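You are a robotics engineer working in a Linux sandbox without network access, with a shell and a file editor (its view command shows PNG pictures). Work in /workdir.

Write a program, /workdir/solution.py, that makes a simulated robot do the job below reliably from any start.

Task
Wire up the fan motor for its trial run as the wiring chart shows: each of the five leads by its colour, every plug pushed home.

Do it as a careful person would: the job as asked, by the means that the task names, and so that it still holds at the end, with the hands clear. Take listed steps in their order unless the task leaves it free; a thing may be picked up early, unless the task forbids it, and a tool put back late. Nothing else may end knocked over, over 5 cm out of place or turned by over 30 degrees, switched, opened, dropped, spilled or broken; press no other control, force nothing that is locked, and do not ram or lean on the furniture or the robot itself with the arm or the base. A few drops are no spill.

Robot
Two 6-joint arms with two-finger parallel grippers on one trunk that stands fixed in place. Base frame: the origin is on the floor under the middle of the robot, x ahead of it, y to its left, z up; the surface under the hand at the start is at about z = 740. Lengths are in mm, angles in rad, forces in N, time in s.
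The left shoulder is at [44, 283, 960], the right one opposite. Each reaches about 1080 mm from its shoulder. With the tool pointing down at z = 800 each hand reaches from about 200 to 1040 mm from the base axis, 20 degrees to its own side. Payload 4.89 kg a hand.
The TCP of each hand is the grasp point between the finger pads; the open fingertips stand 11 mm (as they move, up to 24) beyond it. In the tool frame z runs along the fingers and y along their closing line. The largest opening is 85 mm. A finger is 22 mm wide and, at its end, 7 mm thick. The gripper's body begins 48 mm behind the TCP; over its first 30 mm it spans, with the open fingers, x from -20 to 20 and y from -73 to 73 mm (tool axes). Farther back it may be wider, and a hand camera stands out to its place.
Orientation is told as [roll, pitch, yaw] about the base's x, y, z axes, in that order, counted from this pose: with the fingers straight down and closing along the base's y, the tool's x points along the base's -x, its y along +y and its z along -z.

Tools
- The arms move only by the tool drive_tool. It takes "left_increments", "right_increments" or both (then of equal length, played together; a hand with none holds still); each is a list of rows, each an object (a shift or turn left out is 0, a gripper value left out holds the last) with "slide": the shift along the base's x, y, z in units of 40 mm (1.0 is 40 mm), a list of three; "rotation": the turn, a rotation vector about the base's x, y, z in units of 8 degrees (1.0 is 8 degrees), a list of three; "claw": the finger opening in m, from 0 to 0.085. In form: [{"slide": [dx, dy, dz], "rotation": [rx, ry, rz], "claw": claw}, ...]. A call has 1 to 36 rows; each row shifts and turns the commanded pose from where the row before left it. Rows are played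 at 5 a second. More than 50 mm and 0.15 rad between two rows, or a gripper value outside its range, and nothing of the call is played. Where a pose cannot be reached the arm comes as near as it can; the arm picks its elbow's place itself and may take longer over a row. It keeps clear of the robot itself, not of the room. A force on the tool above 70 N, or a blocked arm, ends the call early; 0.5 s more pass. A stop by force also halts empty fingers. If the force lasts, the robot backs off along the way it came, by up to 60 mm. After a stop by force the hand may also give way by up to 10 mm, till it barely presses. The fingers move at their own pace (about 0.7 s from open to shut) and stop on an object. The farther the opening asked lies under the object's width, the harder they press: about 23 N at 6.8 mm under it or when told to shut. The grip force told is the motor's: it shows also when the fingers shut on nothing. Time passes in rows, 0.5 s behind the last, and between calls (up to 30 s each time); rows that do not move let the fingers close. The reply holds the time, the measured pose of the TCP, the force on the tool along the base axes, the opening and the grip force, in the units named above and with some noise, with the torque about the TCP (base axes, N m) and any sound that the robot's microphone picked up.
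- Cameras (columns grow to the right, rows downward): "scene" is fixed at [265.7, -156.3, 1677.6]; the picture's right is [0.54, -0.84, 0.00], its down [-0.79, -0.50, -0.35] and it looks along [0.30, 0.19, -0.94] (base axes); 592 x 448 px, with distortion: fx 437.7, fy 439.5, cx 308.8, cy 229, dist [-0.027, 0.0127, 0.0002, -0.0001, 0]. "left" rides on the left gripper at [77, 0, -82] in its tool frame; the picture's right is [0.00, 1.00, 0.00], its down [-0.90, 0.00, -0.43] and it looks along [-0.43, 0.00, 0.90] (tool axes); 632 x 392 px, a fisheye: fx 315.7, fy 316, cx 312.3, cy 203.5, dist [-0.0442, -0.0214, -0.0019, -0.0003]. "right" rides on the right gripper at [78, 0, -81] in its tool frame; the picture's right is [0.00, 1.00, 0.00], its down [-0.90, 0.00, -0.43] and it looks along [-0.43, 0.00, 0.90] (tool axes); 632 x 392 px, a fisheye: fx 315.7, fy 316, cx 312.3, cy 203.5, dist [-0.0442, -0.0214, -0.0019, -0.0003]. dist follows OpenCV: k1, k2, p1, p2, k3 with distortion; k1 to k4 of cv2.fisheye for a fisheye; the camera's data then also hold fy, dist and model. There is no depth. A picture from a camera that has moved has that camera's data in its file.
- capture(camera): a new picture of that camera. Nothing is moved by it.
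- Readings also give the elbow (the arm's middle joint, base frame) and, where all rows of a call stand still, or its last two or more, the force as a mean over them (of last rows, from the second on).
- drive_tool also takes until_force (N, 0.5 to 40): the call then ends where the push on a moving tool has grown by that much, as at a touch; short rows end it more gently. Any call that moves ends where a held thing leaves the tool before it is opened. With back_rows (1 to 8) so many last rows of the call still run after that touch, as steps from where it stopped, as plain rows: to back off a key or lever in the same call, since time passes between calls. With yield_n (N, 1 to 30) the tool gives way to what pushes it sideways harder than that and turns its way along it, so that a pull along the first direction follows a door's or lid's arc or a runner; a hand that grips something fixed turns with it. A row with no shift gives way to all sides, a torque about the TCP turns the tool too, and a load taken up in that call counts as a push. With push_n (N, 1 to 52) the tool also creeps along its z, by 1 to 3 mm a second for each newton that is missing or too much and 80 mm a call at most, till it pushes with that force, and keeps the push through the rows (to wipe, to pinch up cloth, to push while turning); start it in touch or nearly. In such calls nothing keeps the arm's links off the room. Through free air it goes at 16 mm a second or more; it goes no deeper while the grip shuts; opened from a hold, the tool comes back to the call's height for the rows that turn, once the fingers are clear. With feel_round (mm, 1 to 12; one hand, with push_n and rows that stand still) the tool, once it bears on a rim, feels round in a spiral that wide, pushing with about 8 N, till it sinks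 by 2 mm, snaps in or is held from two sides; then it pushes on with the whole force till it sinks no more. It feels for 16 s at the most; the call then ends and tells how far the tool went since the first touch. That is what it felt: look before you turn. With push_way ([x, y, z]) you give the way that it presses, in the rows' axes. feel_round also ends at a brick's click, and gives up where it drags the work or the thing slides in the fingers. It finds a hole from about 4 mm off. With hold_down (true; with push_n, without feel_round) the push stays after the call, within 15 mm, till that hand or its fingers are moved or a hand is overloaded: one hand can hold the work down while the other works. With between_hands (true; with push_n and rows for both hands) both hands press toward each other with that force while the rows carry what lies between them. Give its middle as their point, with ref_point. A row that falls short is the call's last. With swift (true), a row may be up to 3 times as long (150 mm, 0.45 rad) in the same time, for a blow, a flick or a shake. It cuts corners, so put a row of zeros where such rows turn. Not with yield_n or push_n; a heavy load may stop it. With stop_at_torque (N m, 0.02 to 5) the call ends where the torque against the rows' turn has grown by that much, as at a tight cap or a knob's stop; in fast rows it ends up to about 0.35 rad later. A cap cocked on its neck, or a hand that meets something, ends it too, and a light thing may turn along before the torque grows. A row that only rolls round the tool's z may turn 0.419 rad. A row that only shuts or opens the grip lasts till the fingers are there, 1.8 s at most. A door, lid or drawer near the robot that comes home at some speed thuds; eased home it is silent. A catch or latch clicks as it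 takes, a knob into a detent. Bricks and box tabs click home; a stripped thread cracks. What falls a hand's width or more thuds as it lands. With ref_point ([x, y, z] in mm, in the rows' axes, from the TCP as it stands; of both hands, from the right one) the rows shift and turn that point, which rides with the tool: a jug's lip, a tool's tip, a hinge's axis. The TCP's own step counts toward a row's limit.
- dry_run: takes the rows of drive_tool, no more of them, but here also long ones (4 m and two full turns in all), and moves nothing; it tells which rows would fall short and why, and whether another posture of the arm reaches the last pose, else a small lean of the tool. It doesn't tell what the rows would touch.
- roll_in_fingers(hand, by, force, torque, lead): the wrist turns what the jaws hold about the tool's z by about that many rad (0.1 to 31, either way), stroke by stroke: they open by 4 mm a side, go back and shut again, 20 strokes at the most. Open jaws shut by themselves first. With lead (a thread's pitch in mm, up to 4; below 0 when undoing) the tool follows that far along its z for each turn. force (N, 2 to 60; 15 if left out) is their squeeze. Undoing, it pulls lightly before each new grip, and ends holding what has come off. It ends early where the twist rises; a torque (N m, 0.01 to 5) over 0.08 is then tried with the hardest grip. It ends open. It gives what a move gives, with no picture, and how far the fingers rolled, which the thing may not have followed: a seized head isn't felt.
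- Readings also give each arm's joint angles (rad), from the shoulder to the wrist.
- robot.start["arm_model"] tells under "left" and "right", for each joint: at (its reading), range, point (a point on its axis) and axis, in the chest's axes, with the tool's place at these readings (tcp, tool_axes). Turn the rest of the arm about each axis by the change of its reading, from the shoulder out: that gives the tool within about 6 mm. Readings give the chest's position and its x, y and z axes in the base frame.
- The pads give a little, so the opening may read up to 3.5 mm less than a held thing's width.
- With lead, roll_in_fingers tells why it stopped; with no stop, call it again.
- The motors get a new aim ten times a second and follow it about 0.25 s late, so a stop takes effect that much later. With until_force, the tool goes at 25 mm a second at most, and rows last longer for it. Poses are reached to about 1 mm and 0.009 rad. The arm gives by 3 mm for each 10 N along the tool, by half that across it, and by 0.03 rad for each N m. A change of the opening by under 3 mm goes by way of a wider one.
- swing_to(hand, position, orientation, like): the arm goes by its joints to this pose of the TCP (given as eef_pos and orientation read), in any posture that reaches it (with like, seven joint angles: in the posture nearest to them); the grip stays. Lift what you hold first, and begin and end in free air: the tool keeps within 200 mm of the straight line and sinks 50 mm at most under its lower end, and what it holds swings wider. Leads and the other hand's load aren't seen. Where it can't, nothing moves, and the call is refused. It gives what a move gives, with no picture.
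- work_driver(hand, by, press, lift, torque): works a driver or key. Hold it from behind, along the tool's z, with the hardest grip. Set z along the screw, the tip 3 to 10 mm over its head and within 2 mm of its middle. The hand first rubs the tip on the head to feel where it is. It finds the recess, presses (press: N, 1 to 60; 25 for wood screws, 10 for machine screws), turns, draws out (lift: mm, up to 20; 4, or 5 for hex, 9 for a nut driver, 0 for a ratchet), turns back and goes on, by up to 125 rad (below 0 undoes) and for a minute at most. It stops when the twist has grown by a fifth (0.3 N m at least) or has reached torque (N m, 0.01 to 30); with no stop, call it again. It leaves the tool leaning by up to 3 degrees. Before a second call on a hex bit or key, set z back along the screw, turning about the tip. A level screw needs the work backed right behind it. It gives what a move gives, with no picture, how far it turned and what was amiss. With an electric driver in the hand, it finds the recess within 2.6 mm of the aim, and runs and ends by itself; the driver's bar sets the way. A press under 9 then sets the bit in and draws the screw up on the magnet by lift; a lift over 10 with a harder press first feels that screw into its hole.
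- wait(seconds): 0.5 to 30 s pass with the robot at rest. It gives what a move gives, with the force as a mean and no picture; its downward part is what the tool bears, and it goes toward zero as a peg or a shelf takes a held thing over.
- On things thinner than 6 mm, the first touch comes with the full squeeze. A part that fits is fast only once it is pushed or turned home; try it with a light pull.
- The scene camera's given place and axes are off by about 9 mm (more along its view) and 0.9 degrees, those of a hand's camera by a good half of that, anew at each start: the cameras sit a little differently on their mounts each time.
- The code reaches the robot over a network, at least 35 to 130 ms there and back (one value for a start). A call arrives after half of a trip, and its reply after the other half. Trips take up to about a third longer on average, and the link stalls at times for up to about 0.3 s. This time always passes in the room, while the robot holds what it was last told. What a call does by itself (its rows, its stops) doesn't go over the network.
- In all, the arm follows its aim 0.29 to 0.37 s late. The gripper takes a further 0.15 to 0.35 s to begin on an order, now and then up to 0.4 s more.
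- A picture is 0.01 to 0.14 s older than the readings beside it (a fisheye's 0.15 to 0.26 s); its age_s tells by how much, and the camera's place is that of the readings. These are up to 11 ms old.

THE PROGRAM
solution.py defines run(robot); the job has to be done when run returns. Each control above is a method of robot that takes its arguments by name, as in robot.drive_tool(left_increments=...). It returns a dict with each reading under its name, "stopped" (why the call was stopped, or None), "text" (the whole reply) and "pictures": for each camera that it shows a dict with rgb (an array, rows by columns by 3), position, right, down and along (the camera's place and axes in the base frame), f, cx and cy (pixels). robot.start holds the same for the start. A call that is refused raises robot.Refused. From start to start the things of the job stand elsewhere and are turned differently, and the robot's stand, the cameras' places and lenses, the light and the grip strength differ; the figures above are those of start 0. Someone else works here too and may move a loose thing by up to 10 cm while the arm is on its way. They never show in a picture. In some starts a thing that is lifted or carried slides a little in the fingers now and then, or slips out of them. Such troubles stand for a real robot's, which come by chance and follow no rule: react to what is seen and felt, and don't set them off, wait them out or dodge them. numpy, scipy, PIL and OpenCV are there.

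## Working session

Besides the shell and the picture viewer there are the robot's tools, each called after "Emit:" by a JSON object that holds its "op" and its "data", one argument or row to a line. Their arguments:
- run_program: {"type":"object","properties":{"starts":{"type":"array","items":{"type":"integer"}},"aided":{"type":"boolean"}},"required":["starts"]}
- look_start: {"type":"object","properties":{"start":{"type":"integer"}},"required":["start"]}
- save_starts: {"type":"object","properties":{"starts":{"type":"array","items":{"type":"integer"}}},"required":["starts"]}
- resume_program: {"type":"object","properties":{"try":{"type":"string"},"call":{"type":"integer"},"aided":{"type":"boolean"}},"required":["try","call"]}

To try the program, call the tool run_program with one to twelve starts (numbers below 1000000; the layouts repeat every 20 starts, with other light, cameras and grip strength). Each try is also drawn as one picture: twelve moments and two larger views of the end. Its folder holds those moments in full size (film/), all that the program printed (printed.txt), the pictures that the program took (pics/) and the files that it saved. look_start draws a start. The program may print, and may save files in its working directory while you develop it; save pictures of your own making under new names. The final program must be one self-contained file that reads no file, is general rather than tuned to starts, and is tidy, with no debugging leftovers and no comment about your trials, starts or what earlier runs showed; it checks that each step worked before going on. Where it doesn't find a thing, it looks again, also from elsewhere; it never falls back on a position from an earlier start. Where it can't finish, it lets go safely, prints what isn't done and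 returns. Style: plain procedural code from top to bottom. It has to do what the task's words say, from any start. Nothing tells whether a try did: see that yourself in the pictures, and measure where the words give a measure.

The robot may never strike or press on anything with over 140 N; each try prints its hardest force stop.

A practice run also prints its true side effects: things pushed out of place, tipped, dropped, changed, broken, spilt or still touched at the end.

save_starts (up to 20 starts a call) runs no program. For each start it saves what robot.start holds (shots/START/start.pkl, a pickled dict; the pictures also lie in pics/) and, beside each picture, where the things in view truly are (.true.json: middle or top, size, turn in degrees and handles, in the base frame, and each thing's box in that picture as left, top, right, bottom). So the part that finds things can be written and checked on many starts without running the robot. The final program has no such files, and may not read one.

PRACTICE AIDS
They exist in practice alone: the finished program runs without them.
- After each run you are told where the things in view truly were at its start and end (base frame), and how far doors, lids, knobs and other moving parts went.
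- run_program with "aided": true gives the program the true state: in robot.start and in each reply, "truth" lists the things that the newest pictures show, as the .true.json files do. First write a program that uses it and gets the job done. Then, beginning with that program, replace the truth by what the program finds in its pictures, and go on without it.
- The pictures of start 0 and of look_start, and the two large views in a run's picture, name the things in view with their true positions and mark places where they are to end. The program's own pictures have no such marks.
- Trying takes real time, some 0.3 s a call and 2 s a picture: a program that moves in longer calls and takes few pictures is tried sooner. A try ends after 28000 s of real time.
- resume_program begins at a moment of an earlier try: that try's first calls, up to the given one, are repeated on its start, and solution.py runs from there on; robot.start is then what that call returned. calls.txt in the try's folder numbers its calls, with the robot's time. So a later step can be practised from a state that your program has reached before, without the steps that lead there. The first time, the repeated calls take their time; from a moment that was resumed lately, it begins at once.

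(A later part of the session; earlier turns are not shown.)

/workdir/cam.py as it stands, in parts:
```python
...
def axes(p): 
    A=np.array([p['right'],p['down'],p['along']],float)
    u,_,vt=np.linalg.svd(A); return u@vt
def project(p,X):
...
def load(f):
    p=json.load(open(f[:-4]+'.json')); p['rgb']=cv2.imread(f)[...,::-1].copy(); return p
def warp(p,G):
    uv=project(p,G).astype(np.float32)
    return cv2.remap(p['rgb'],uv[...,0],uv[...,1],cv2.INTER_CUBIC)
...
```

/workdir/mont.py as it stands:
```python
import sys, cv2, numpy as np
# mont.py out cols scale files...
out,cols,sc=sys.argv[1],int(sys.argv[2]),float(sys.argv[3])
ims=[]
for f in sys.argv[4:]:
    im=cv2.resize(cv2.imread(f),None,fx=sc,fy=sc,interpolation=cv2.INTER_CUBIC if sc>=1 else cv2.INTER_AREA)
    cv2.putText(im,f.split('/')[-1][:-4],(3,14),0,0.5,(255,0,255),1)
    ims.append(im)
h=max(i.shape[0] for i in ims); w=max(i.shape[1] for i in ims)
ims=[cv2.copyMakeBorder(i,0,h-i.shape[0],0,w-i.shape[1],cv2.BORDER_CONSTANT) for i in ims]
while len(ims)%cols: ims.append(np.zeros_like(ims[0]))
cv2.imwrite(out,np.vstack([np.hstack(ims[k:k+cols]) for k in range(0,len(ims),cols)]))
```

View /workdir/v/m.png

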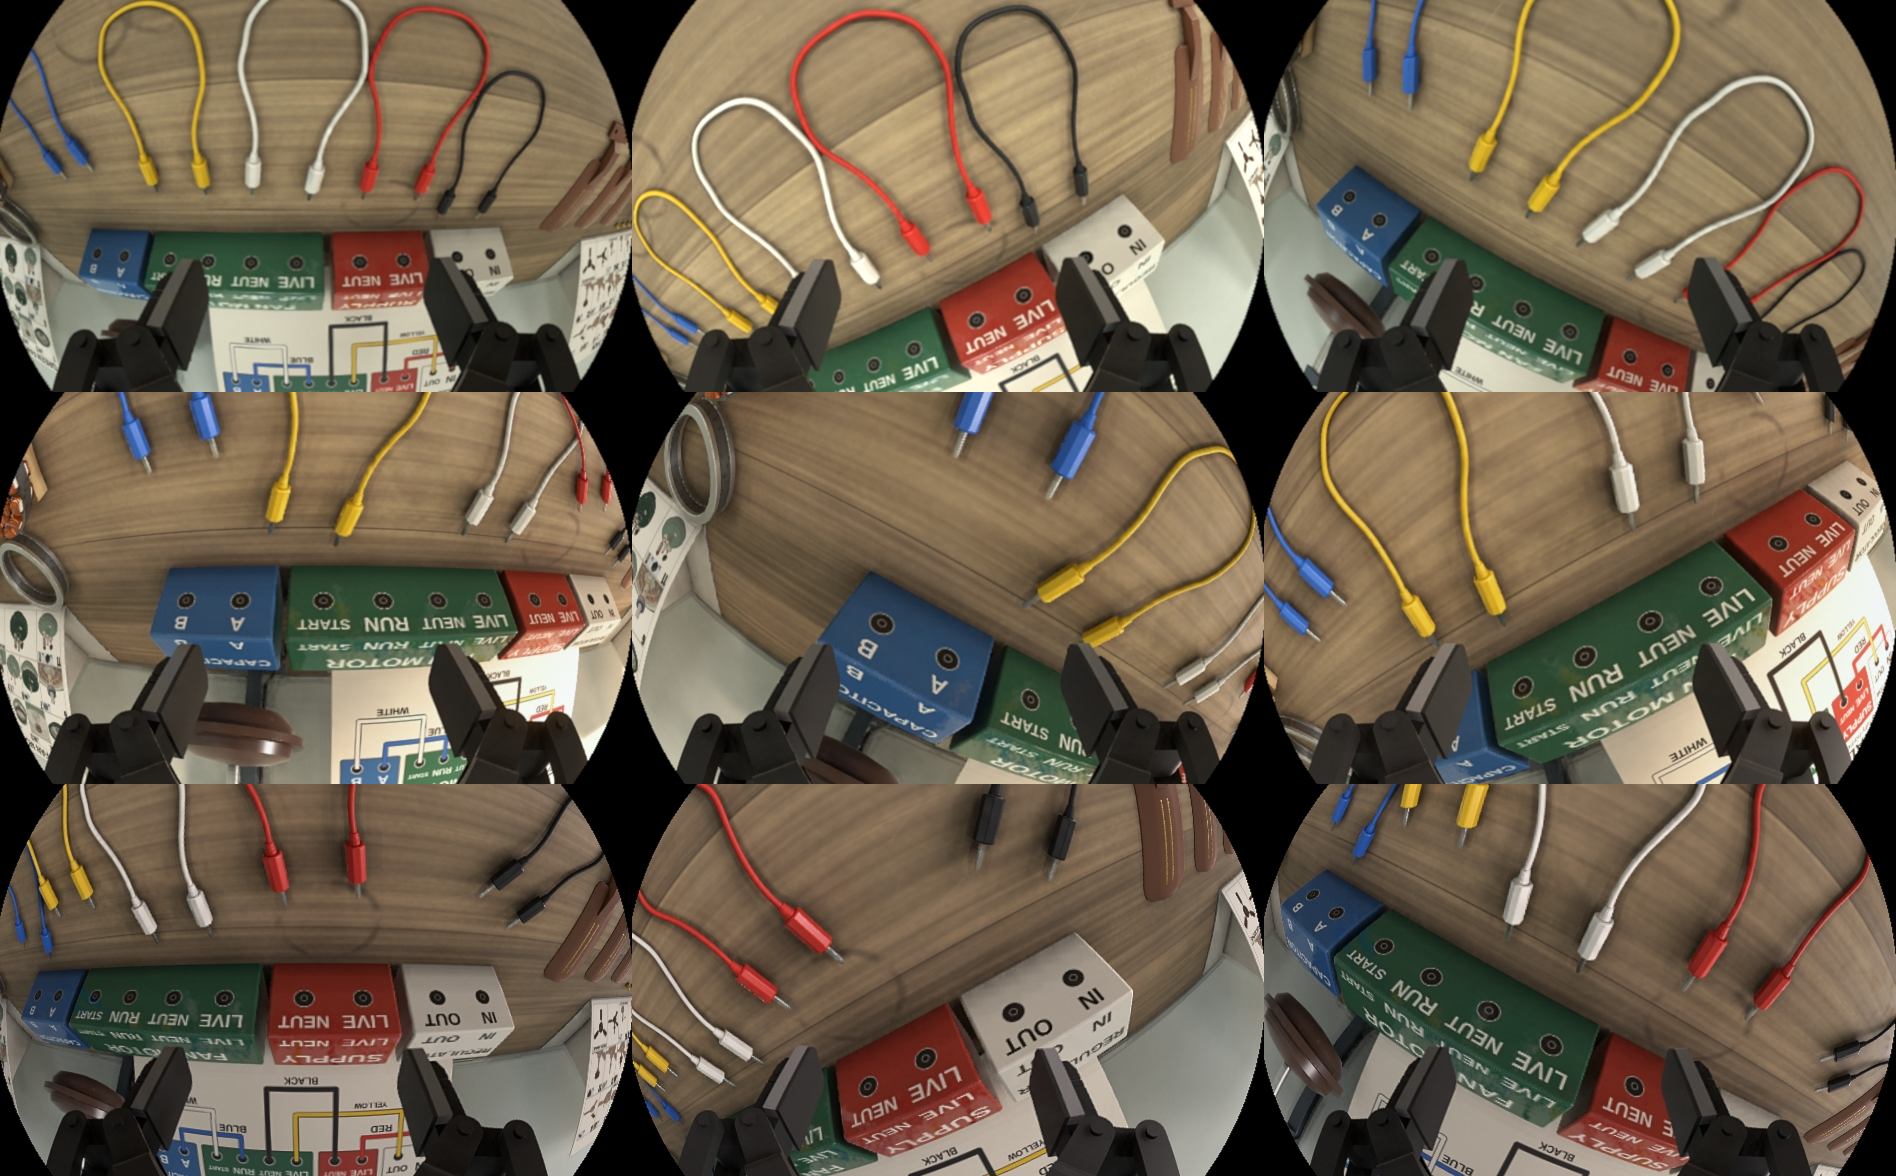

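```bash
cd /workdir; cat > sock.py <<'EOF'
from cam import *
from scipy.spatial.transform import Rotation as Rot
from scipy.optimize import least_squares
from scipy import ndimage
TABLE=740.; SH=39.
OFFS=np.array([0,52,124,176,248,300,352,404,476,528.])*1.025; OFFS=OFFS.mean()-OFFS
def sample(p,img,X):
    uv=project(p,X).astype(np.float32); sh=uv.shape[:-1]
    uv=uv.reshape(sh[0],-1,2)
    o=cv2.remap(img,uv[...,0],uv[...,1],cv2.INTER_LINEAR,borderMode=cv2.BORDER_CONSTANT)
    return o.reshape(sh+img.shape[2:])
def logv(p): return np.log(p['rgb'].max(2).astype(np.float32)+6)
def cands(p):
    xs=np.arange(600,960,1.5); ys=np.arange(-450,450,1.5)
    G=np.stack(np.broadcast_arrays(xs[:,None],ys[None,:],TABLE+SH),-1)
    L=logv(p)
    ring=lambda r,n:np.array([sample(p,L,G+[0,r*np.cos(a),r*np.sin(a)]) for a in np.arange(n)*2*np.pi/n])
    inner=ring(5.3,8); outer=ring(12,8)
    s=np.sort(outer,0)[1]-np.sort(inner,0)[-2]
    s=cv2.GaussianBlur(s,(0,0),1.0)
    pk=(s==ndimage.maximum_filter(s,15))&(s>0.2)
    return G[pk],s[pk]
def centre(p,X,yaw,reach=6):
    e=np.array([-np.sin(yaw),np.cos(yaw),0]); st=0.25
    t=np.arange(-12-reach,12+reach+.01,st)
    G=X+t[None,:,None]*e+t[:,None,None]*np.array([0,0,1.])
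    im=sample(p,logv(p),G)
    u=np.arange(-12,12.01,st); r=np.hypot(u[:,None],u[None,:])
    T=np.clip((r-7.8)/1.5+.5,0,1).astype(np.float32)
    m=cv2.matchTemplate(im,T,cv2.TM_CCOEFF_NORMED)
    i,j=np.unravel_index(m.argmax(),m.shape)
    if not(0<i<m.shape[0]-1 and 0<j<m.shape[1]-1): return None,0
    f=lambda a,b,c:(a-c)/(2*(a-2*b+c))
    di,dj=f(*m[i-1:i+2,j]),f(*m[i,j-1:j+2])
    return X+((j+dj)*st-reach)*e+[0,0,(i+di)*st-reach],m[i,j]
if __name__=='__main__':
    import time
    for s in (0,7,8,14,17,18):
        for h in ('left','right'):
            p=pickle.load(open(f'runs/003_start{s}/{h}0.pkl','rb'))[1]['pictures'][h]
            t=time.time(); C,sc=cands(p); o=np.argsort(-C[:,1])
            print(s,h,' '.join(f'({c[0]:.0f},{c[1]:.0f}:{v:.1f})' for c,v in zip(C[o],sc[o])),round(time.time()-t,1))
    p=load('runs/002_start0/pics/008_left.png')
    X,q=centre(p,np.array([720,146,784.]),0); print(X,q)
    t=np.arange(-15,15,.05); G=X+t[None,:,None]*np.array([0,-1,0])+t[:,None,None]*np.array([0,0,-1.])
    cv2.imwrite('v/m.png',warp(p,G)[...,::-1])
EOF
python3 sock.py
```

```text
0 left (723,279:1.0) (765,264:0.2) (723,225:1.1) (724,150:0.8) (724,94:0.8) (726,-34:0.3) (726,-90:0.3) (726,-144:0.2) (728,-220:0.4) (729,-278:0.3) 0.6
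0 right (740,308:0.2) (704,248:0.4) (705,200:0.5) (705,130:0.4) (705,81:0.6) (706,-39:0.3) (708,-88:0.3) (708,-140:0.3) (864,-147:0.3) (708,-208:0.6) (710,-261:0.6) 0.5
7 left (723,262:1.1) (765,246:0.3) (723,210:1.2) (723,138:0.9) (723,86:0.9) (723,12:0.4) (723,-40:0.4) (723,-93:0.3) (722,-218:0.4) (722,-270:0.4) 0.7
7 right (716,273:0.3) (714,219:0.4) (714,148:0.3) (712,96:0.4) (712,24:0.2) (711,-27:0.2) (711,-78:0.3) (711,-129:0.2) (711,-200:0.6) (710,-249:0.5) 0.6
8 left (742,340:0.8) (741,284:1.0) (630,270:0.2) (740,204:0.8) (740,148:0.8) (738,70:0.3) (736,15:0.3) (735,-98:0.3) (734,-174:0.5) (735,-232:0.4) 0.5
8 right (716,333:0.3) (717,282:0.5) (717,207:0.4) (717,153:0.5) (717,80:0.2) (717,26:0.3) (717,-28:0.3) (717,-81:0.3) (717,-154:0.6) (717,-207:0.5) 0.5
14 left (876,366:0.2) (818,321:0.8) (816,267:0.6) (712,252:0.2) (820,196:0.7) (820,144:0.8) (824,70:0.4) (824,18:0.4) (826,-90:0.3) (826,-165:0.5) (828,-220:0.5) 0.6
14 right (873,360:0.2) (874,316:0.2) (819,296:0.5) (819,246:0.6) (820,178:0.4) (822,129:0.5) (824,62:0.2) (825,10:0.3) (825,-40:0.2) (826,-92:0.3) (828,-162:0.5) (830,-214:0.6) 0.6
17 left (786,226:1.1) (788,172:1.1) (788,94:0.8) (788,40:0.9) (788,-38:0.3) (789,-93:0.2) (788,-147:0.3) (788,-202:0.3) (788,-279:0.4) (789,-338:0.3) 0.7
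17 right (826,285:0.3) (828,236:0.3) (777,226:0.8) (777,174:1.0) (777,100:0.7) (777,48:0.8) (777,-24:0.4) (777,-76:0.3) (777,-128:0.4) (778,-180:0.4) (820,-232:0.2) (778,-252:0.7) (778,-303:0.7) 0.7
18 left (770,315:0.6) (820,310:0.2) (771,266:0.8) (771,194:0.6) (772,142:0.6) (772,70:0.3) (774,18:0.3) (774,-33:0.2) (776,-159:0.4) (776,-210:0.3) 0.8
18 right (778,326:0.5) (776,268:0.6) (776,196:0.5) (774,142:0.6) (772,69:0.3) (771,16:0.2) (770,-36:0.3) (770,-88:0.3) (768,-160:0.6) (768,-213:0.6) 0.7
[720.         146.48570995 783.15583042] 0.91960734
```

View /workdir/v/m.png

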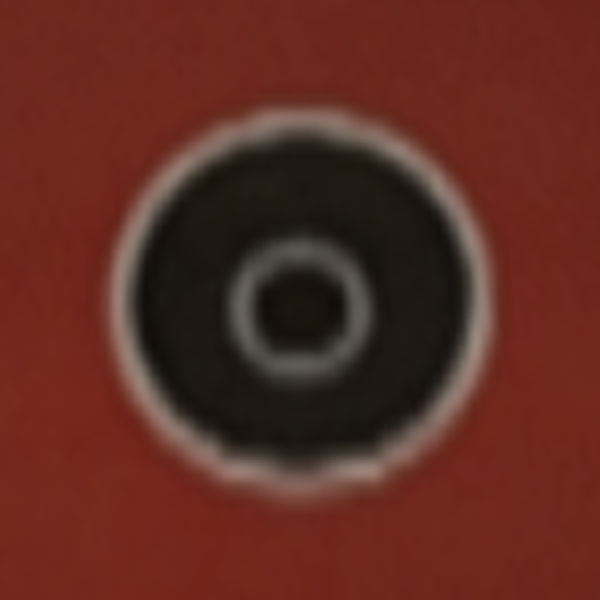

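```bash
cd /workdir; cat > ba.py <<'EOF'
from sock import *
import itertools,sys
def fit_row(C):
    z=C[:,0]+1j*C[:,1]; best=(0,None)
    for i,j in itertools.permutations(range(len(z)),2):
        for a,b in itertools.combinations(range(10),2):
            if b-a<3: continue
            k=(z[i]-z[j])/(1j*(OFFS[a]-OFFS[b]))
            if abs(abs(k)-1)>.12 or abs(np.angle(k))>.35: continue
            m=z[i]+k*1j*(OFFS-OFFS[a]); d=np.abs(m[:,None]-z[None]).min(1)
            s=np.clip(1-(d/8)**2,0,1).sum()
            if s>best[0]: best=(s,m,k)
    return best
def corrected(p,m):
    A=axes(p); q=dict(p); q['position']=np.array(p['position'])+m[:3]@A
    q['right'],q['down'],q['along']=Rot.from_rotvec(m[3:]/100).as_matrix()@A
    return q
def socks(r,offs): return np.array([r[0],r[1],r[2]])+offs[:,None]*np.array([-np.sin(r[3]/100),np.cos(r[3]/100),0])
def run(s,hands,ks,free):
    P={(h,k):pickle.load(open(f'runs/003_start{s}/{h}{k}.pkl','rb'))[1]['pictures'][h] for h in hands for k in ks}
    x=np.zeros(4+12+2); x[-2:]=53,74
    def offs(x):
        a,b=x[-2:]; o=np.cumsum([0,a,b,a,b,a,a,a,b,a]); return o.mean()-o
    mi={'left':slice(4,10),'right':slice(10,16)}
    obs={}
    def res(x):
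        S=socks(x,offs(x)); out=[x[4:16]/np.tile([4,4,4,.8,.8,.8],2)*.2,(x[-2:]-[53,74])*(.01 if free else 100)]
        for (h,k),(idx,uv) in obs.items():
            out.append((project(corrected(P[h,k],x[mi[h]]),S[idx])-uv).ravel())
        return np.concatenate(out)
    def measure(key,S,reach):
        q=corrected(P[key],x[mi[key[0]]]); idx=[];uv=[]
        for i,X in enumerate(S):
            v=X-q['position']
            if v[0]/np.linalg.norm(v)<.4: continue
            c,sc=centre(q,X,x[3]/100,reach)
            if sc>.72: idx.append(i); uv.append(project(q,c))
        if idx: obs[key]=(idx,np.array(uv))
    for h in hands:
        sc,m,k=fit_row(cands(P[h,0])[0])
        S=np.stack([m.real,m.imag,np.full(10,TABLE+SH)],1)
        if h==hands[0]: x[:4]=*S.mean(0),np.angle(k)*100
        measure((h,0),S,6)
        x=least_squares(res,x,loss='soft_l1').x
        for k in ks[1:]:
            measure((h,k),socks(x,offs(x)),9)
            x=least_squares(res,x,loss='soft_l1').x
    for key in P: measure(key,socks(x,offs(x)),3)
    r=least_squares(res,x,loss='soft_l1',f_scale=.4); x=r.x
    sd=np.sqrt(np.diag(np.linalg.inv(r.jac.T@r.jac)))*.25
    np.set_printoptions(precision=2,suppress=True,linewidth=200)
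    print(s,'row',x[:4],'L',x[4:10],'R',x[10:16],x[-2:],'n',[len(o[0]) for o in obs.values()],'rms %.2f'%np.sqrt(np.mean(r.fun[14:]**2)))
    return x,sd
if __name__=='__main__':
    for s in (0,7,8,14,17,18):
        x,sd=run(s,['left','right'],[0,1,2,3,4],True)
        run(s,['left'],[0,1,2,3,4],True); run(s,['right'],[0,1,2,3,4],True)
    print(sd)
EOF
time python3 ba.py
```

```text
0 row [720.1    4.42 781.98   0.13] L [ 0.44  3.07  6.43 -1.03  0.34 -0.34] R [ 5.41  6.77  0.65  1.18 -0.51 -0.54] [52.01 72.  ] n [10, 4, 7, 6, 5, 10, 4, 8, 5, 4] rms 0.15
0 row [719.79   4.84 782.1   -0.09] L [ 0.95  3.19  6.69 -1.03  0.44 -0.49] R [-0. -0.  0. -0. -0. -0.] [51.88 71.91] n [10, 4, 7, 6, 5] rms 0.10
0 row [720.1    4.14 782.46   0.23] L [ 0.  0.  0. -0.  0. -0.] R [ 5.14  7.26  0.66  1.17 -0.56 -0.47] [51.9  71.96] n [10, 4, 8, 5, 4] rms 0.13
7 row [719.88   4.65 782.27   0.01] L [ 7.18 -1.89 -1.19  0.94 -0.63  0.16] R [-3.02  5.76  0.01  0.79  0.2   0.59] [51.87 71.93] n [10, 4, 7, 6, 5, 10, 4, 7, 5, 4] rms 0.15
7 row [719.99   4.85 782.46   0.05] L [ 7.   -1.55 -0.79  0.93 -0.68  0.18] R [-0. -0. -0.  0.  0. -0.] [51.7  71.83] n [10, 4, 7, 6, 5] rms 0.13
7 row [719.96   5.04 781.95  -0.17] L [-0. -0. -0. -0.  0.  0.] R [-2.72  5.28 -0.44  0.81  0.27  0.45] [52.05 72.12] n [10, 4, 7, 5, 4] rms 0.12
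8 row [720.53  54.02 782.05   0.03] L [-2.39 -6.39  5.55 -0.09 -0.75  0.93] R [-1.43  4.51  6.95  0.07  0.55 -0.05] [51.91 71.99] n [9, 5, 6, 8, 5, 10, 3, 8, 3, 4] rms 0.14
8 row [720.52  53.97 781.76   0.05] L [-2.48 -6.53  5.8  -0.1  -0.77  0.96] R [-0.  0. -0.  0.  0. -0.] [51.87 72.01] n [9, 5, 6, 8, 5] rms 0.09
8 row [720.81  54.58 782.03  -0.19] L [-0. -0. -0. -0. -0. -0.] R [-0.98  4.34  6.49  0.07  0.64 -0.21] [52.06 72.15] n [10, 3, 8, 3, 4] rms 0.14
14 row [819.58  53.45 781.89   0.07] L [-2.34  1.66  3.79  0.14 -0.74 -0.66] R [  1.64  -3.66 -11.29   0.28  -1.5   -0.64] [51.82 71.99] n [9, 7, 8, 1, 10, 5, 8, 3, 2] rms 0.17
14 row [819.13  53.69 782.37  -0.27] L [-1.34  2.04  4.04  0.15 -0.53 -0.87] R [-0.  0. -0. -0.  0.  0.] [51.65 71.86] n [9, 7, 8, 1] rms 0.21
14 row [819.73  53.47 781.72   0.1 ] L [ 0.  0. -0. -0.  0. -0.] R [  1.48  -3.69 -11.29   0.26  -1.52  -0.63] [51.88 72.01] n [10, 5, 8, 3, 2] rms 0.11
17 row [770.7  -45.65 781.43   0.07] L [ 1.52 -6.49  5.23  0.42  0.07  0.05] R [-1.55 -2.13 -6.29  0.05  0.65 -0.21] [51.98 71.96] n [10, 4, 9, 6, 1, 10, 6, 7, 6, 2] rms 0.18
17 row [770.62 -45.33 781.07  -0.13] L [ 2.02 -6.23  5.63  0.3   0.14 -0.08] R [-0.  0.  0.  0. -0. -0.] [51.87 72.02] n [10, 4, 9, 6, 1] rms 0.17
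17 row [770.48 -45.8  782.07   0.04] L [ 0. -0. -0.  0.  0. -0.] R [-1.46 -2.01 -6.43  0.15  0.69 -0.24] [51.93 71.76] n [10, 6, 7, 6, 2] rms 0.17
18 row [770.16  53.99 782.48  -0.08] L [ 1.72  0.96 -4.49  0.11  0.03 -0.63] R [ 2.28  1.38  1.24  0.74 -0.62  0.96] [51.82 71.91] n [10, 6, 6, 6, 1, 10, 4, 8, 6, 3] rms 0.15
18 row [770.41  53.99 781.92   0.02] L [ 1.54  1.01 -4.19 -0.02 -0.03 -0.54] R [-0. -0. -0. -0. -0. -0.] [51.85 71.96] n [10, 6, 6, 6, 1] rms 0.11
18 row [770.18  53.99 783.09  -0.29] L [-0.  0.  0.  0.  0. -0.] R [ 2.67  1.46  0.91  0.82 -0.54  0.84] [51.83 71.82] n [10, 4, 8, 6, 3] rms 0.14
[0.19 0.13 0.28 0.09 0.32 0.41 0.23 0.14 0.08 0.07 0.31 0.39 0.25 0.13 0.08 0.07 0.06 0.12]
real	1m27.286s
user	1m19.472s
sys	0m7.325s
```

```bash
cd /workdir; cat > devlib.py <<'EOF'
import numpy as np, pickle, time
from scipy.spatial.transform import Rotation as Rot
def rot_of(o): return Rot.from_euler('xyz',o)
LOG=open('log.txt','w',buffering=1)
def log(*a): print(*a,file=LOG)
class Dev:
    def __init__(s,robot):
        s.r=robot; s.last=robot.start; s.n=0; s.truth=robot.start.get('truth')
        s.cmd={h:(s.pos(h),s.ori(h)) for h in ('left','right')}
    def pos(s,h): return np.array(s.last[h+'_eef_pos'],float)
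    def ori(s,h): return rot_of(s.last[h+'_orientation'])
    def go(s,h,p=None,rpy=None,claw=None,step=40,hold=0,tag='',**kw):
        p0,r0=s.cmd[h]
        p1=p0 if p is None else np.array(p,float); r1=r0 if rpy is None else (rpy if isinstance(rpy,Rot) else rot_of(rpy))
        d=p1-p0; rv=(r1*r0.inv()).as_rotvec()
        n=int(max(1,np.ceil(np.linalg.norm(d)/step),np.ceil(np.linalg.norm(rv)/0.12)))
        row={'slide':list(d/n/40),'rotation':list(np.degrees(rv)/n/8)}
        if claw is not None: row['claw']=claw/1000
        rows=[dict(row) for _ in range(n)]+[{'slide':[0,0,0]} for _ in range(hold)]
        while rows:
            s.last=s.r.drive_tool(**{h+'_increments':rows[:36]},**kw); rows=rows[36:]
            if s.last['stopped']: break
        s.cmd[h]=(p1,r1)
        s.show(h,tag,p1)
        if s.last['stopped']: s.cmd[h]=(s.pos(h),r1)
        return s.last
    def show(s,h,tag='',p1=None):
        l=s.last
        extra=[x for x in l['text'].split('\n') if not x.startswith(('left','right','t:','chest'))]
        log(f"{l['t']} {tag} {h[0]} p={l[h+'_eef_pos']} e={np.round(s.pos(h)-p1,1) if p1 is not None else ''} o={l[h+'_orientation']} F={l[h+'_contact_force']} w={l[h+'_grip_width']} g={l[h+'_finger_force']} {l['stopped'] or ''} {extra or ''}")
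    def cap(s,c,name=None):
        r=s.r.capture(camera=c); s.truth=r.get('truth')
        if name: pickle.dump((dict(s.last),dict(r)),open(f'{name}.pkl','wb'))
        return r
    def plugs(s,col):
        o=[t for t in s.truth if t['name']==col+' plug']
        log('   truth',col,[(t['centre'],t['yaw'],t['tilt']) for t in o])
        return o
EOF
cat > solution.py <<'EOF'
import sys, os, time
sys.path.insert(0,'/workdir')
from devlib import *
SY=268-np.array([0,52,124,176,248,300,352,404,476,528.])
def run(robot):
    d=Dev(robot); h='left'
    t0=time.time()
    def do(c,yaw,k,tilt,back):
        u=np.array([np.cos(yaw),np.sin(yaw),0]); R=rot_of([0,-tilt,yaw]); zt=R.apply([0,0,-1])
        g=np.array([c[0],c[1],746.5])+u*(11-back)
        reach=18.5-11*np.tan(tilt)
        p=g-zt*reach
        d.go(h,p+[0,0,50],R,claw=28,hold=2,tag='above')
        d.go(h,p,R,step=15,hold=2,tag='down')
        d.cap(h,f'down{k}')
        d.go(h,claw=0,hold=3,tag='shut'); d.cap(h,f'shut{k}'); d.plugs('red')
        d.go(h,p+[0,0,50],R,step=20,hold=2,tag='lift'); d.cap(h,f'lift{k}'); d.plugs('red')
        R=rot_of([0,-tilt,0]); zt=R.apply([0,0,-1])
        home=np.array([720-back,SY[k],782])-zt*reach
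        d.go(h,home+[-28,0,10],R,step=20,tag='carry')
        d.go(h,home+[-22,0,0],R,step=20,hold=2,tag='pre'); d.cap(h,f'pre{k}'); d.plugs('red')
        for x in (-19,-17,-15,-12,-9,-6,-4,-2,0,2,4):
            r=d.go(h,home+[x,0,0],R,step=2,hold=3,tag=f'in{x}')
            if abs(r[h+'_contact_force'][0])>25: break
        d.cap(h,f'in{k}'); d.plugs('red')
        d.go(h,claw=28,hold=3,tag='open'); d.cap(h,f'open{k}'); d.plugs('red')
        d.go(h,home+[-20,0,90],R,hold=2,tag='up'); d.cap(h,f'up{k}'); d.cap('scene'); 
    do((632,139),np.radians(6),0,0,17)
    P=[t for t in d.plugs('red') if t['centre'][2]<760][0]
    do(P['centre'],np.radians(P['yaw']+90),2,0.17,17)
    d.go(h,[550,250,1000],[0,0,0]); d.cap('scene')
    print('real',time.time()-t0)
EOF
```

```text
(no output)
```

Emit:
{"op": "run_program", "data": {
  "starts": [0],
  "aided": true
}}

```text
start 0: the program ran to its end; ended at 72 s after 56 calls; force stops 0; side effects: none; picture: runs/004_start0/film.png
truly, at the start (base frame, mm): red lead middle [524.0, 96.0, 744.0]; red plug middle [632.0, 139.0, 746.0], turned -84.0 degrees; red plug middle [625.0, 84.0, 746.0], turned -76.0 degrees; yellow lead middle [512.0, -82.0, 743.0]; yellow plug middle [623.0, -82.0, 746.0], turned -105.0 degrees; yellow plug middle [609.0, -136.0, 746.0], turned -105.0 degrees; black lead middle [502.0, 244.0, 743.0]; black plug middle [603.0, 288.0, 746.0], turned -81.0 degrees; black plug middle [612.0, 233.0, 746.0], turned -81.0 degrees; blue lead middle [481.0, -227.0, 743.0]; blue plug middle [585.0, -189.0, 746.0], turned -84.0 degrees; blue plug middle [590.0, -244.0, 746.0], turned -84.0 degrees; white lead middle [564.0, 15.0, 744.0]; white plug middle [667.0, 50.0, 746.0],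 turned -86.0 degrees; white plug middle [675.0, -6.0, 746.0], turned -86.0 degrees; wound stator middle [550.0, -445.0, 811.0], turned -90.0 degrees
truly, at the end (base frame, mm): red lead middle [603.0, 209.0, 764.0]; red plug middle [709.0, 270.0, 782.0], turned -90.0 degrees; red plug middle [705.0, 146.0, 782.0], turned -91.0 degrees; yellow lead middle [512.0, -82.0, 743.0]; yellow plug middle [623.0, -82.0, 746.0], turned -105.0 degrees; yellow plug middle [609.0, -136.0, 746.0], turned -105.0 degrees; black lead middle [502.0, 244.0, 743.0]; black plug middle [603.0, 288.0, 746.0], turned -81.0 degrees; black plug middle [612.0, 233.0, 746.0], turned -81.0 degrees; blue lead middle [481.0, -227.0, 743.0]; blue plug middle [585.0, -189.0, 746.0], turned -84.0 degrees; blue plug middle [590.0, -244.0, 746.0], turned -84.0 degrees; white lead middle [621.0, 120.0, 762.0]; white plug middle [712.0, 114.0, 763.0], turned -172.0 degrees; white plug middle [671.0, -7.0, 747.0], turned -143.0 degrees; short fan blade middle [620.0, 431.0, 748.0], turned 0.0 degrees
real 133.77014899253845
```

```bash
cd /workdir; cat runs/004_start0/log.txt | cut -c1-260; ls runs/004_start0/pics | grep png | tr '\n' ' '
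```

```text
3.0 above l p=[627.7, 137.4, 814.2] e=[ 1.7 -1.  -0.8] o=[0.0, 0.002, 0.105] F=[-0.4, -0.5, -0.5] w=28.4 g=0.1  
5.0 down l p=[626.4, 137.9, 764.9] e=[ 0.4 -0.5 -0.1] o=[-0.002, 0.002, 0.105] F=[0.1, 0.4, -0.4] w=28.4 g=0.1  
7.2 shut l p=[626.3, 138.0, 764.9] e=[ 0.3 -0.4 -0.1] o=[-0.002, 0.002, 0.105] F=[-0.1, 0.4, -0.2] w=12.9 g=23.0  
   truth red [([632.0, 139.0, 746.0], -84.0, 90), ([625.0, 84.0, 746.0], -76.0, 90)]
9.1 lift l p=[626.6, 138.6, 814.8] e=[ 0.6  0.2 -0.2] o=[-0.002, 0.002, 0.105] F=[-0.2, 0.4, -0.5] w=12.9 g=22.8  
   truth red [([632.0, 139.0, 796.0], -84.0, 90), ([625.0, 84.0, 746.0], -76.0, 90)]
11.3 carry l p=[675.2, 267.8, 810.6] e=[ 0.2 -0.2  0.1] o=[0.003, 0.0, 0.002] F=[-0.2, 0.7, -0.1] w=12.9 g=22.9  
12.7 pre l p=[680.7, 267.6, 800.5] e=[-0.3 -0.4  0. ] o=[0.003, 0.0, 0.002] F=[-1.3, 0.0, 0.4] w=12.9 g=22.7  
   truth red [([686.0, 268.0, 782.0], -90.0, 90), ([643.0, 77.0, 746.0], -123.0, 90)]
14.6 in-19 l p=[683.9, 267.7, 800.8] e=[-0.1 -0.3  0.3] o=[0.003, 0.0, 0.002] F=[0.4, 0.5, -0.6] w=12.9 g=23.2  
16.1 in-17 l p=[686.0, 267.8, 800.8] e=[ 0.  -0.2  0.3] o=[0.005, 0.001, 0.005] F=[-2.4, 2.5, 0.7] w=12.9 g=22.9  
17.7 in-15 l p=[686.8, 268.3, 800.6] e=[-1.2  0.3  0.1] o=[0.007, 0.005, 0.005] F=[-7.3, 2.8, 0.2] w=12.9 g=22.3  
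19.5 in-12 l p=[690.1, 269.6, 800.6] e=[-0.9  1.6  0.1] o=[0.005, 0.0, 0.005] F=[-3.6, 4.3, 0.2] w=12.9 g=23.0  
21.3 in-9 l p=[693.1, 269.5, 800.5] e=[-0.9  1.5  0. ] o=[0.005, 0.0, 0.005] F=[-1.8, 5.4, 0.2] w=12.9 g=22.8  
23.0 in-6 l p=[696.2, 269.4, 800.5] e=[-0.8  1.4  0. ] o=[0.004, 0.0, 0.003] F=[-2.4, 4.5, 0.5] w=12.9 g=22.3  
24.6 in-4 l p=[697.6, 269.5, 800.5] e=[-1.4  1.5  0. ] o=[0.005, 0.002, 0.005] F=[-6.1, 5.3, 0.9] w=12.9 g=23.0  
26.2 in-2 l p=[698.4, 269.7, 800.5] e=[-2.6  1.7  0. ] o=[0.003, 0.003, 0.003] F=[-7.9, 3.7, 1.3] w=12.9 g=23.3  
27.7 in0 l p=[700.7, 269.6, 800.7] e=[-2.3  1.6  0.2] o=[0.005, 0.003, 0.003] F=[-7.1, 4.7, 1.9] w=12.9 g=23.2  
29.3 in2 l p=[702.2, 269.5, 800.7] e=[-2.8  1.5  0.2] o=[0.005, 0.003, 0.005] F=[-8.4, 7.0, 1.8] w=12.9 g=22.4  ['heard: snap']
30.9 in4 l p=[703.3, 269.7, 800.7] e=[-3.7  1.7  0.2] o=[0.007, 0.007, 0.004] F=[-13.4, 6.9, 3.3] w=12.9 g=22.9  
   truth red [([709.0, 270.0, 782.0], -90.0, 90), ([646.0, 78.0, 746.0], -128.0, 90)]
33.4 open l p=[703.2, 269.8, 800.7] e=[-3.8  1.8  0.2] o=[0.007, 0.007, 0.004] F=[-0.2, -0.7, 0.7] w=28.1 g=0.1  
   truth red [([709.0, 270.0, 782.0], -90.0, 90), ([646.0, 78.0, 746.0], -128.0, 90)]
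35.2 up l p=[683.7, 267.6, 891.2] e=[ 0.7 -0.4  0.7] o=[0.0, 0.002, 0.003] F=[0.0, -0.5, 0.0] w=28.1 g=0.0  
   truth red [([709.0, 270.0, 782.0], -90.0, 90), ([646.0, 78.0, 746.0], -128.0, 90)]
37.8 above l p=[638.5, 82.8, 813.1] e=[-0.6 -0.6  0.2] o=[0.002, -0.169, -0.663] F=[0.7, -0.2, -0.3] w=28.1 g=0.1  
39.8 down l p=[638.9, 83.0, 765.1] e=[-0.2 -0.4  2.2] o=[0.002, -0.169, -0.663] F=[-1.0, 0.8, 3.5] w=28.1 g=0.1  
42.2 shut l p=[639.0, 82.8, 765.7] e=[-0.1 -0.6  2.8] o=[0.0, -0.169, -0.663] F=[-0.3, 0.6, 4.5] w=14.6 g=22.5  
   truth red [([709.0, 270.0, 782.0], -90.0, 90), ([647.0, 78.0, 747.0], -128.0, 90)]
43.4 lift l p=[639.4, 82.9, 772.6] e=[  0.3  -0.5 -40.3] o=[0.0, -0.169, -0.663] F=[-0.2, 0.6, -0.1] w=14.6 g=22.6 stopped in row 3 (left hand): the held thing left the tool; the commanded pose is now the measured one ['stopped in row 3 (left hand): the held t
   truth red [([709.0, 270.0, 782.0], -90.0, 90), ([647.0, 78.0, 754.0], -128.0, 90)]
45.5 carry l p=[671.5, 144.0, 809.2] e=[-0.7  0.   0.8] o=[-0.006, -0.171, 0.0] F=[0.2, -0.2, -0.1] w=14.6 g=22.6  
47.0 pre l p=[677.7, 144.1, 798.9] e=[-0.5  0.1  0.5] o=[-0.006, -0.171, 0.0] F=[0.1, 0.2, -0.3] w=14.6 g=23.1  
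   truth red [([709.0, 270.0, 782.0], -90.0, 90), ([687.0, 145.0, 780.0], -90.0, 90)]
48.8 in-19 l p=[680.5, 144.1, 799.0] e=[-0.7  0.1  0.6] o=[-0.005, -0.169, -0.002] F=[-1.0, 0.6, -0.8] w=14.5 g=23.2  
50.4 in-17 l p=[682.3, 144.3, 798.9] e=[-0.9  0.3  0.5] o=[-0.005, -0.169, -0.002] F=[-2.5, -0.3, 0.3] w=14.5 g=22.5  
52.0 in-15 l p=[682.8, 144.4, 799.0] e=[-2.4  0.4  0.6] o=[-0.005, -0.168, -0.002] F=[-7.1, -0.2, 2.8] w=14.5 g=22.7  
53.7 in-12 l p=[687.3, 144.3, 799.6] e=[-0.9  0.3  1.2] o=[0.003, -0.173, -0.004] F=[-5.0, 0.5, 3.1] w=14.5 g=22.7  
55.5 in-9 l p=[689.1, 144.2, 799.9] e=[-2.1  0.2  1.5] o=[0.004, -0.169, -0.004] F=[-7.1, 1.3, 3.0] w=14.5 g=23.0  
57.3 in-6 l p=[692.0, 144.5, 799.8] e=[-2.2  0.5  1.4] o=[0.004, -0.168, -0.005] F=[-8.6, 1.6, 4.3] w=14.5 g=22.9  
58.8 in-4 l p=[693.4, 144.5, 800.0] e=[-2.8  0.5  1.6] o=[0.004, -0.164, -0.005] F=[-10.9, 1.2, 5.5] w=14.5 g=23.0  
60.4 in-2 l p=[694.1, 144.5, 800.0] e=[-4.1  0.5  1.6] o=[0.003, -0.161, -0.004] F=[-14.8, 3.3, 4.1] w=14.5 g=23.2  
62.0 in0 l p=[694.6, 144.5, 800.0] e=[-5.6  0.5  1.6] o=[0.003, -0.159, -0.004] F=[-16.7, 2.8, 6.0] w=14.5 g=22.9  
63.5 in2 l p=[695.8, 144.6, 800.2] e=[-6.4  0.6  1.8] o=[0.003, -0.155, -0.005] F=[-19.8, 2.3, 5.9] w=14.5 g=23.0  
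65.1 in4 l p=[696.3, 144.5, 800.1] e=[-7.9  0.5  1.7] o=[0.007, -0.154, -0.005] F=[-25.1, 5.4, 8.3] w=14.5 g=23.0  
   truth red [([709.0, 270.0, 782.0], -90.0, 90), ([705.0, 146.0, 781.0], -90.0, 93)]
68.2 open l p=[696.1, 144.5, 800.6] e=[-8.1  0.5  2.2] o=[0.007, -0.148, -0.014] F=[-0.7, -0.1, -0.1] w=27.6 g=0.2  
   truth red [([709.0, 270.0, 782.0], -90.0, 90), ([705.0, 146.0, 782.0], -91.0, 91)]
70.1 up l p=[680.6, 144.2, 888.0] e=[ 0.4  0.2 -0.4] o=[0.002, -0.171, 0.002] F=[-0.8, 0.0, -0.2] w=27.6 g=0.1  
72.2  l p=[549.0, 249.8, 1000.2] e=[-1.  -0.2  0.2] o=[0.0, -0.005, 0.0] F=[0.5, 0.3, 0.0] w=27.6 g=0.1  
000_left.png 000_right.png 000_scene.png 003_left.png 006_left.png 008_left.png 012_left.png 027_left.png 029_left.png 032_left.png 033_scene.png 036_left.png 039_left.png 041_left.png 044_left.png 059_left.png 062_left.png 064_left.png 065_scene.png 067_scene.png 
```

```bash
cd /workdir; P=runs/004_start0/pics; python3 mont.py v/m.png 3 1.0 $P/003_left.png $P/008_left.png $P/012_left.png $P/027_left.png $P/029_left.png $P/032_left.png $P/036_left.png $P/044_left.png $P/064_left.png
```

```text
(no output)
```

View /workdir/v/m.png

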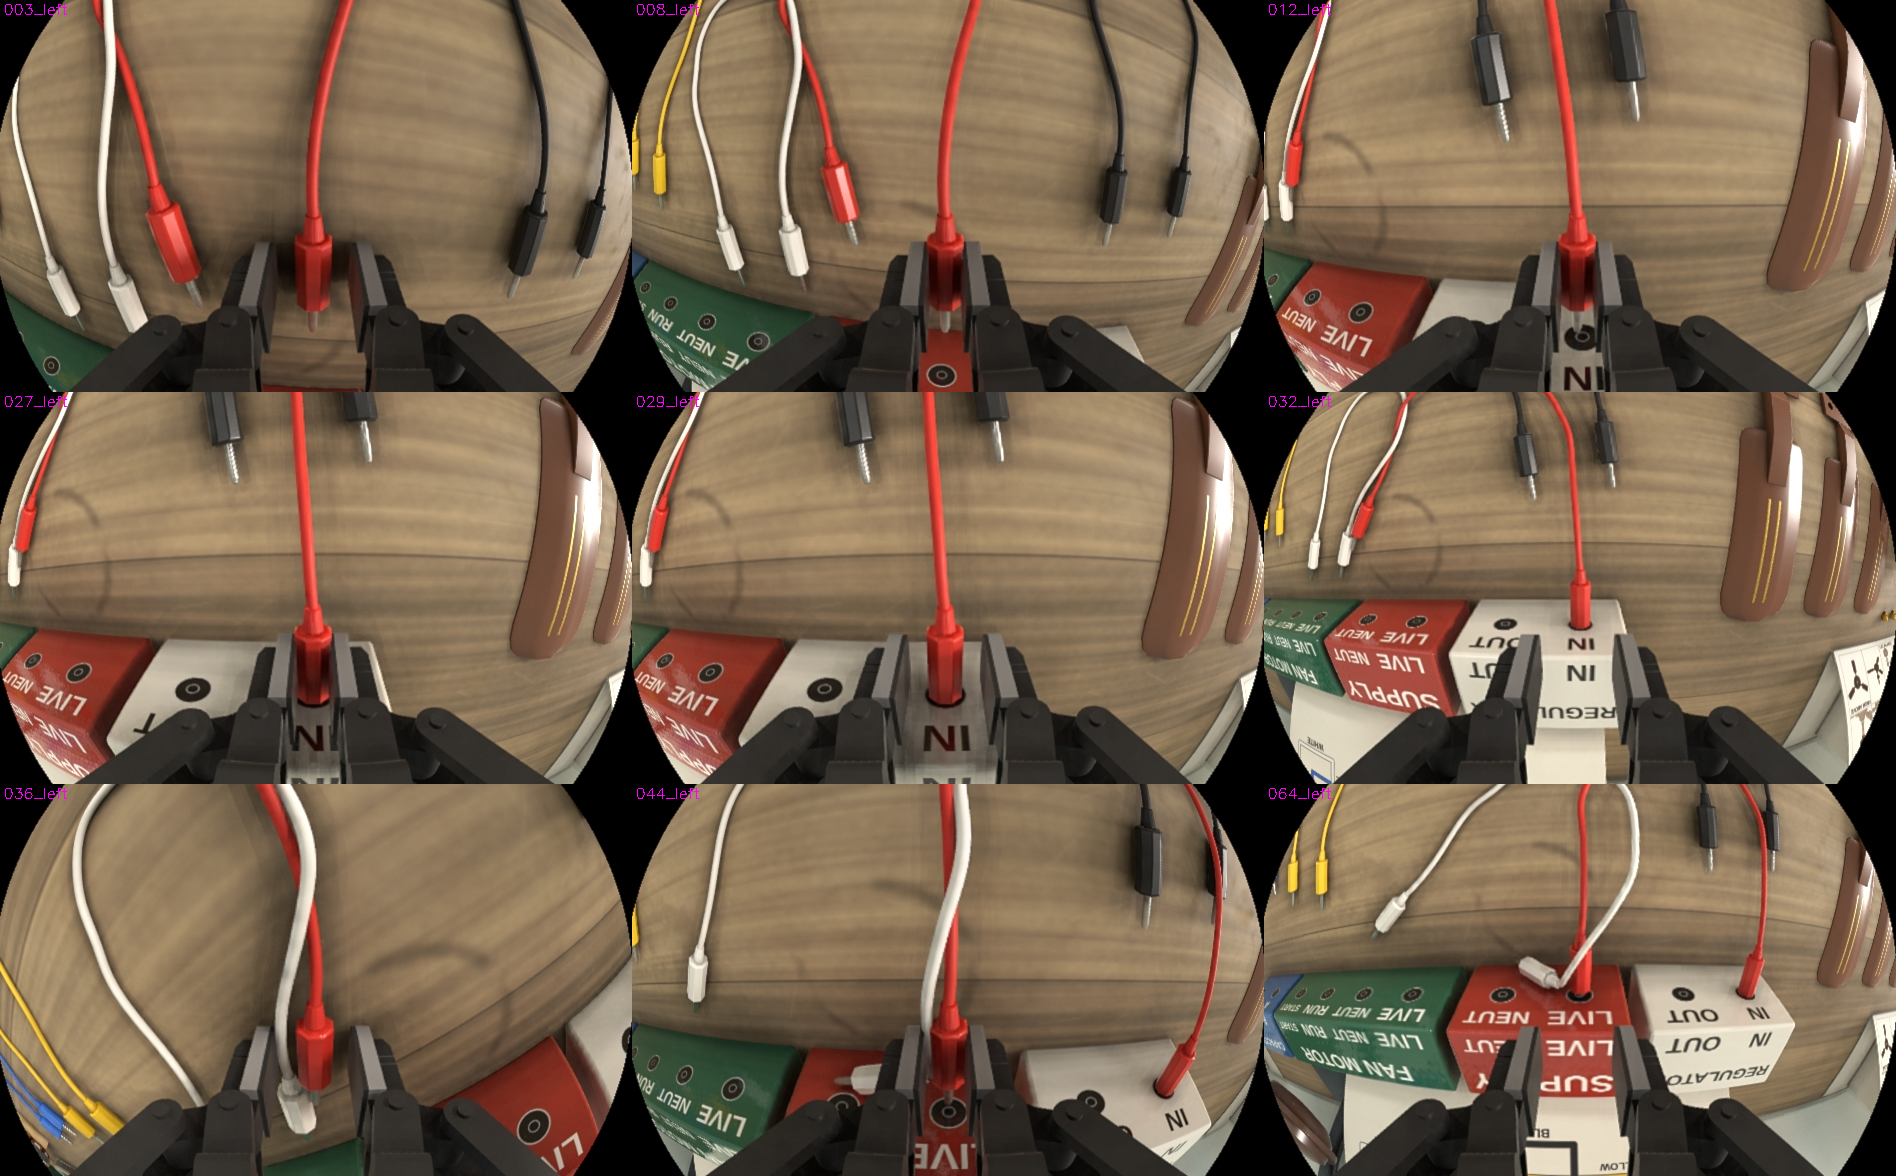

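```bash
cd /workdir; cat > t1.py <<'EOF'
from ba import *
np.set_printoptions(precision=2,suppress=True,linewidth=200)
m=np.array([0.44,3.07,6.43,-1.03,0.34,-0.34])
outs=[]
for n in ('pre0','open0','lift0'):
    l,c=pickle.load(open(f'runs/004_start0/{n}.pkl','rb')); p=c['pictures']['left']; q=corrected(p,m)
    tcp=np.array(l['left_eef_pos']); R=Rot.from_euler('xyz',l['left_orientation']).as_matrix()
    print(n,tcp,R.T@(q['position']-tcp))
    for y in (270,218,146,94):
        print('   ',centre(q,np.array([720,y,782.]),0,5))
    im=cv2.resize(p['rgb'],None,fx=4,fy=4,interpolation=cv2.INTER_CUBIC)
    w=l['left_grip_width']/2
    pts=[tcp+R@[x,y,z] for x in (-11,11) for y in (-w,w,-w-7,w+7) for z in (-24,13)]+[tcp+R@[x,0,-18.5] for x in (-23,-13,17,35)]
    for u in project(q,np.array(pts)): cv2.circle(im,tuple(int(round(v)) for v in (u+.5)*4-.5),2,(0,255,0),-1)
    outs.append(im[800:1568,1000:1500])
cv2.imwrite('v/m.png',np.hstack(outs)[...,::-1])
EOF
python3 t1.py
```

```text
pre0 [680.7 267.6 800.5] [-71.36   0.94  76.92]
    (array([720.  , 271.24, 782.81]), np.float32(0.61238223))
    (None, 0)
    (array([720.  , 147.08, 782.46]), np.float32(0.96027595))
    (array([720.  ,  95.46, 782.36]), np.float32(0.9597332))
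open0 [703.2 269.8 800.7] [-71.33   1.01  76.68]
    (array([720.  , 269.01, 786.83]), np.float32(0.2738386))
    (array([720.  , 218.81, 782.38]), np.float32(0.938955))
    (array([720.  , 147.16, 782.42]), np.float32(0.9586275))
    (array([720.  ,  95.52, 782.34]), np.float32(0.9599663))
lift0 [626.6 138.6 814.8] [-71.16   1.01  76.68]
    (array([720.  , 271.09, 786.42]), np.float32(0.1491513))
    (array([720.  , 216.98, 780.55]), np.float32(0.36541322))
    (array([720.  , 146.76, 782.21]), np.float32(0.9510327))
    (None, 0)
```

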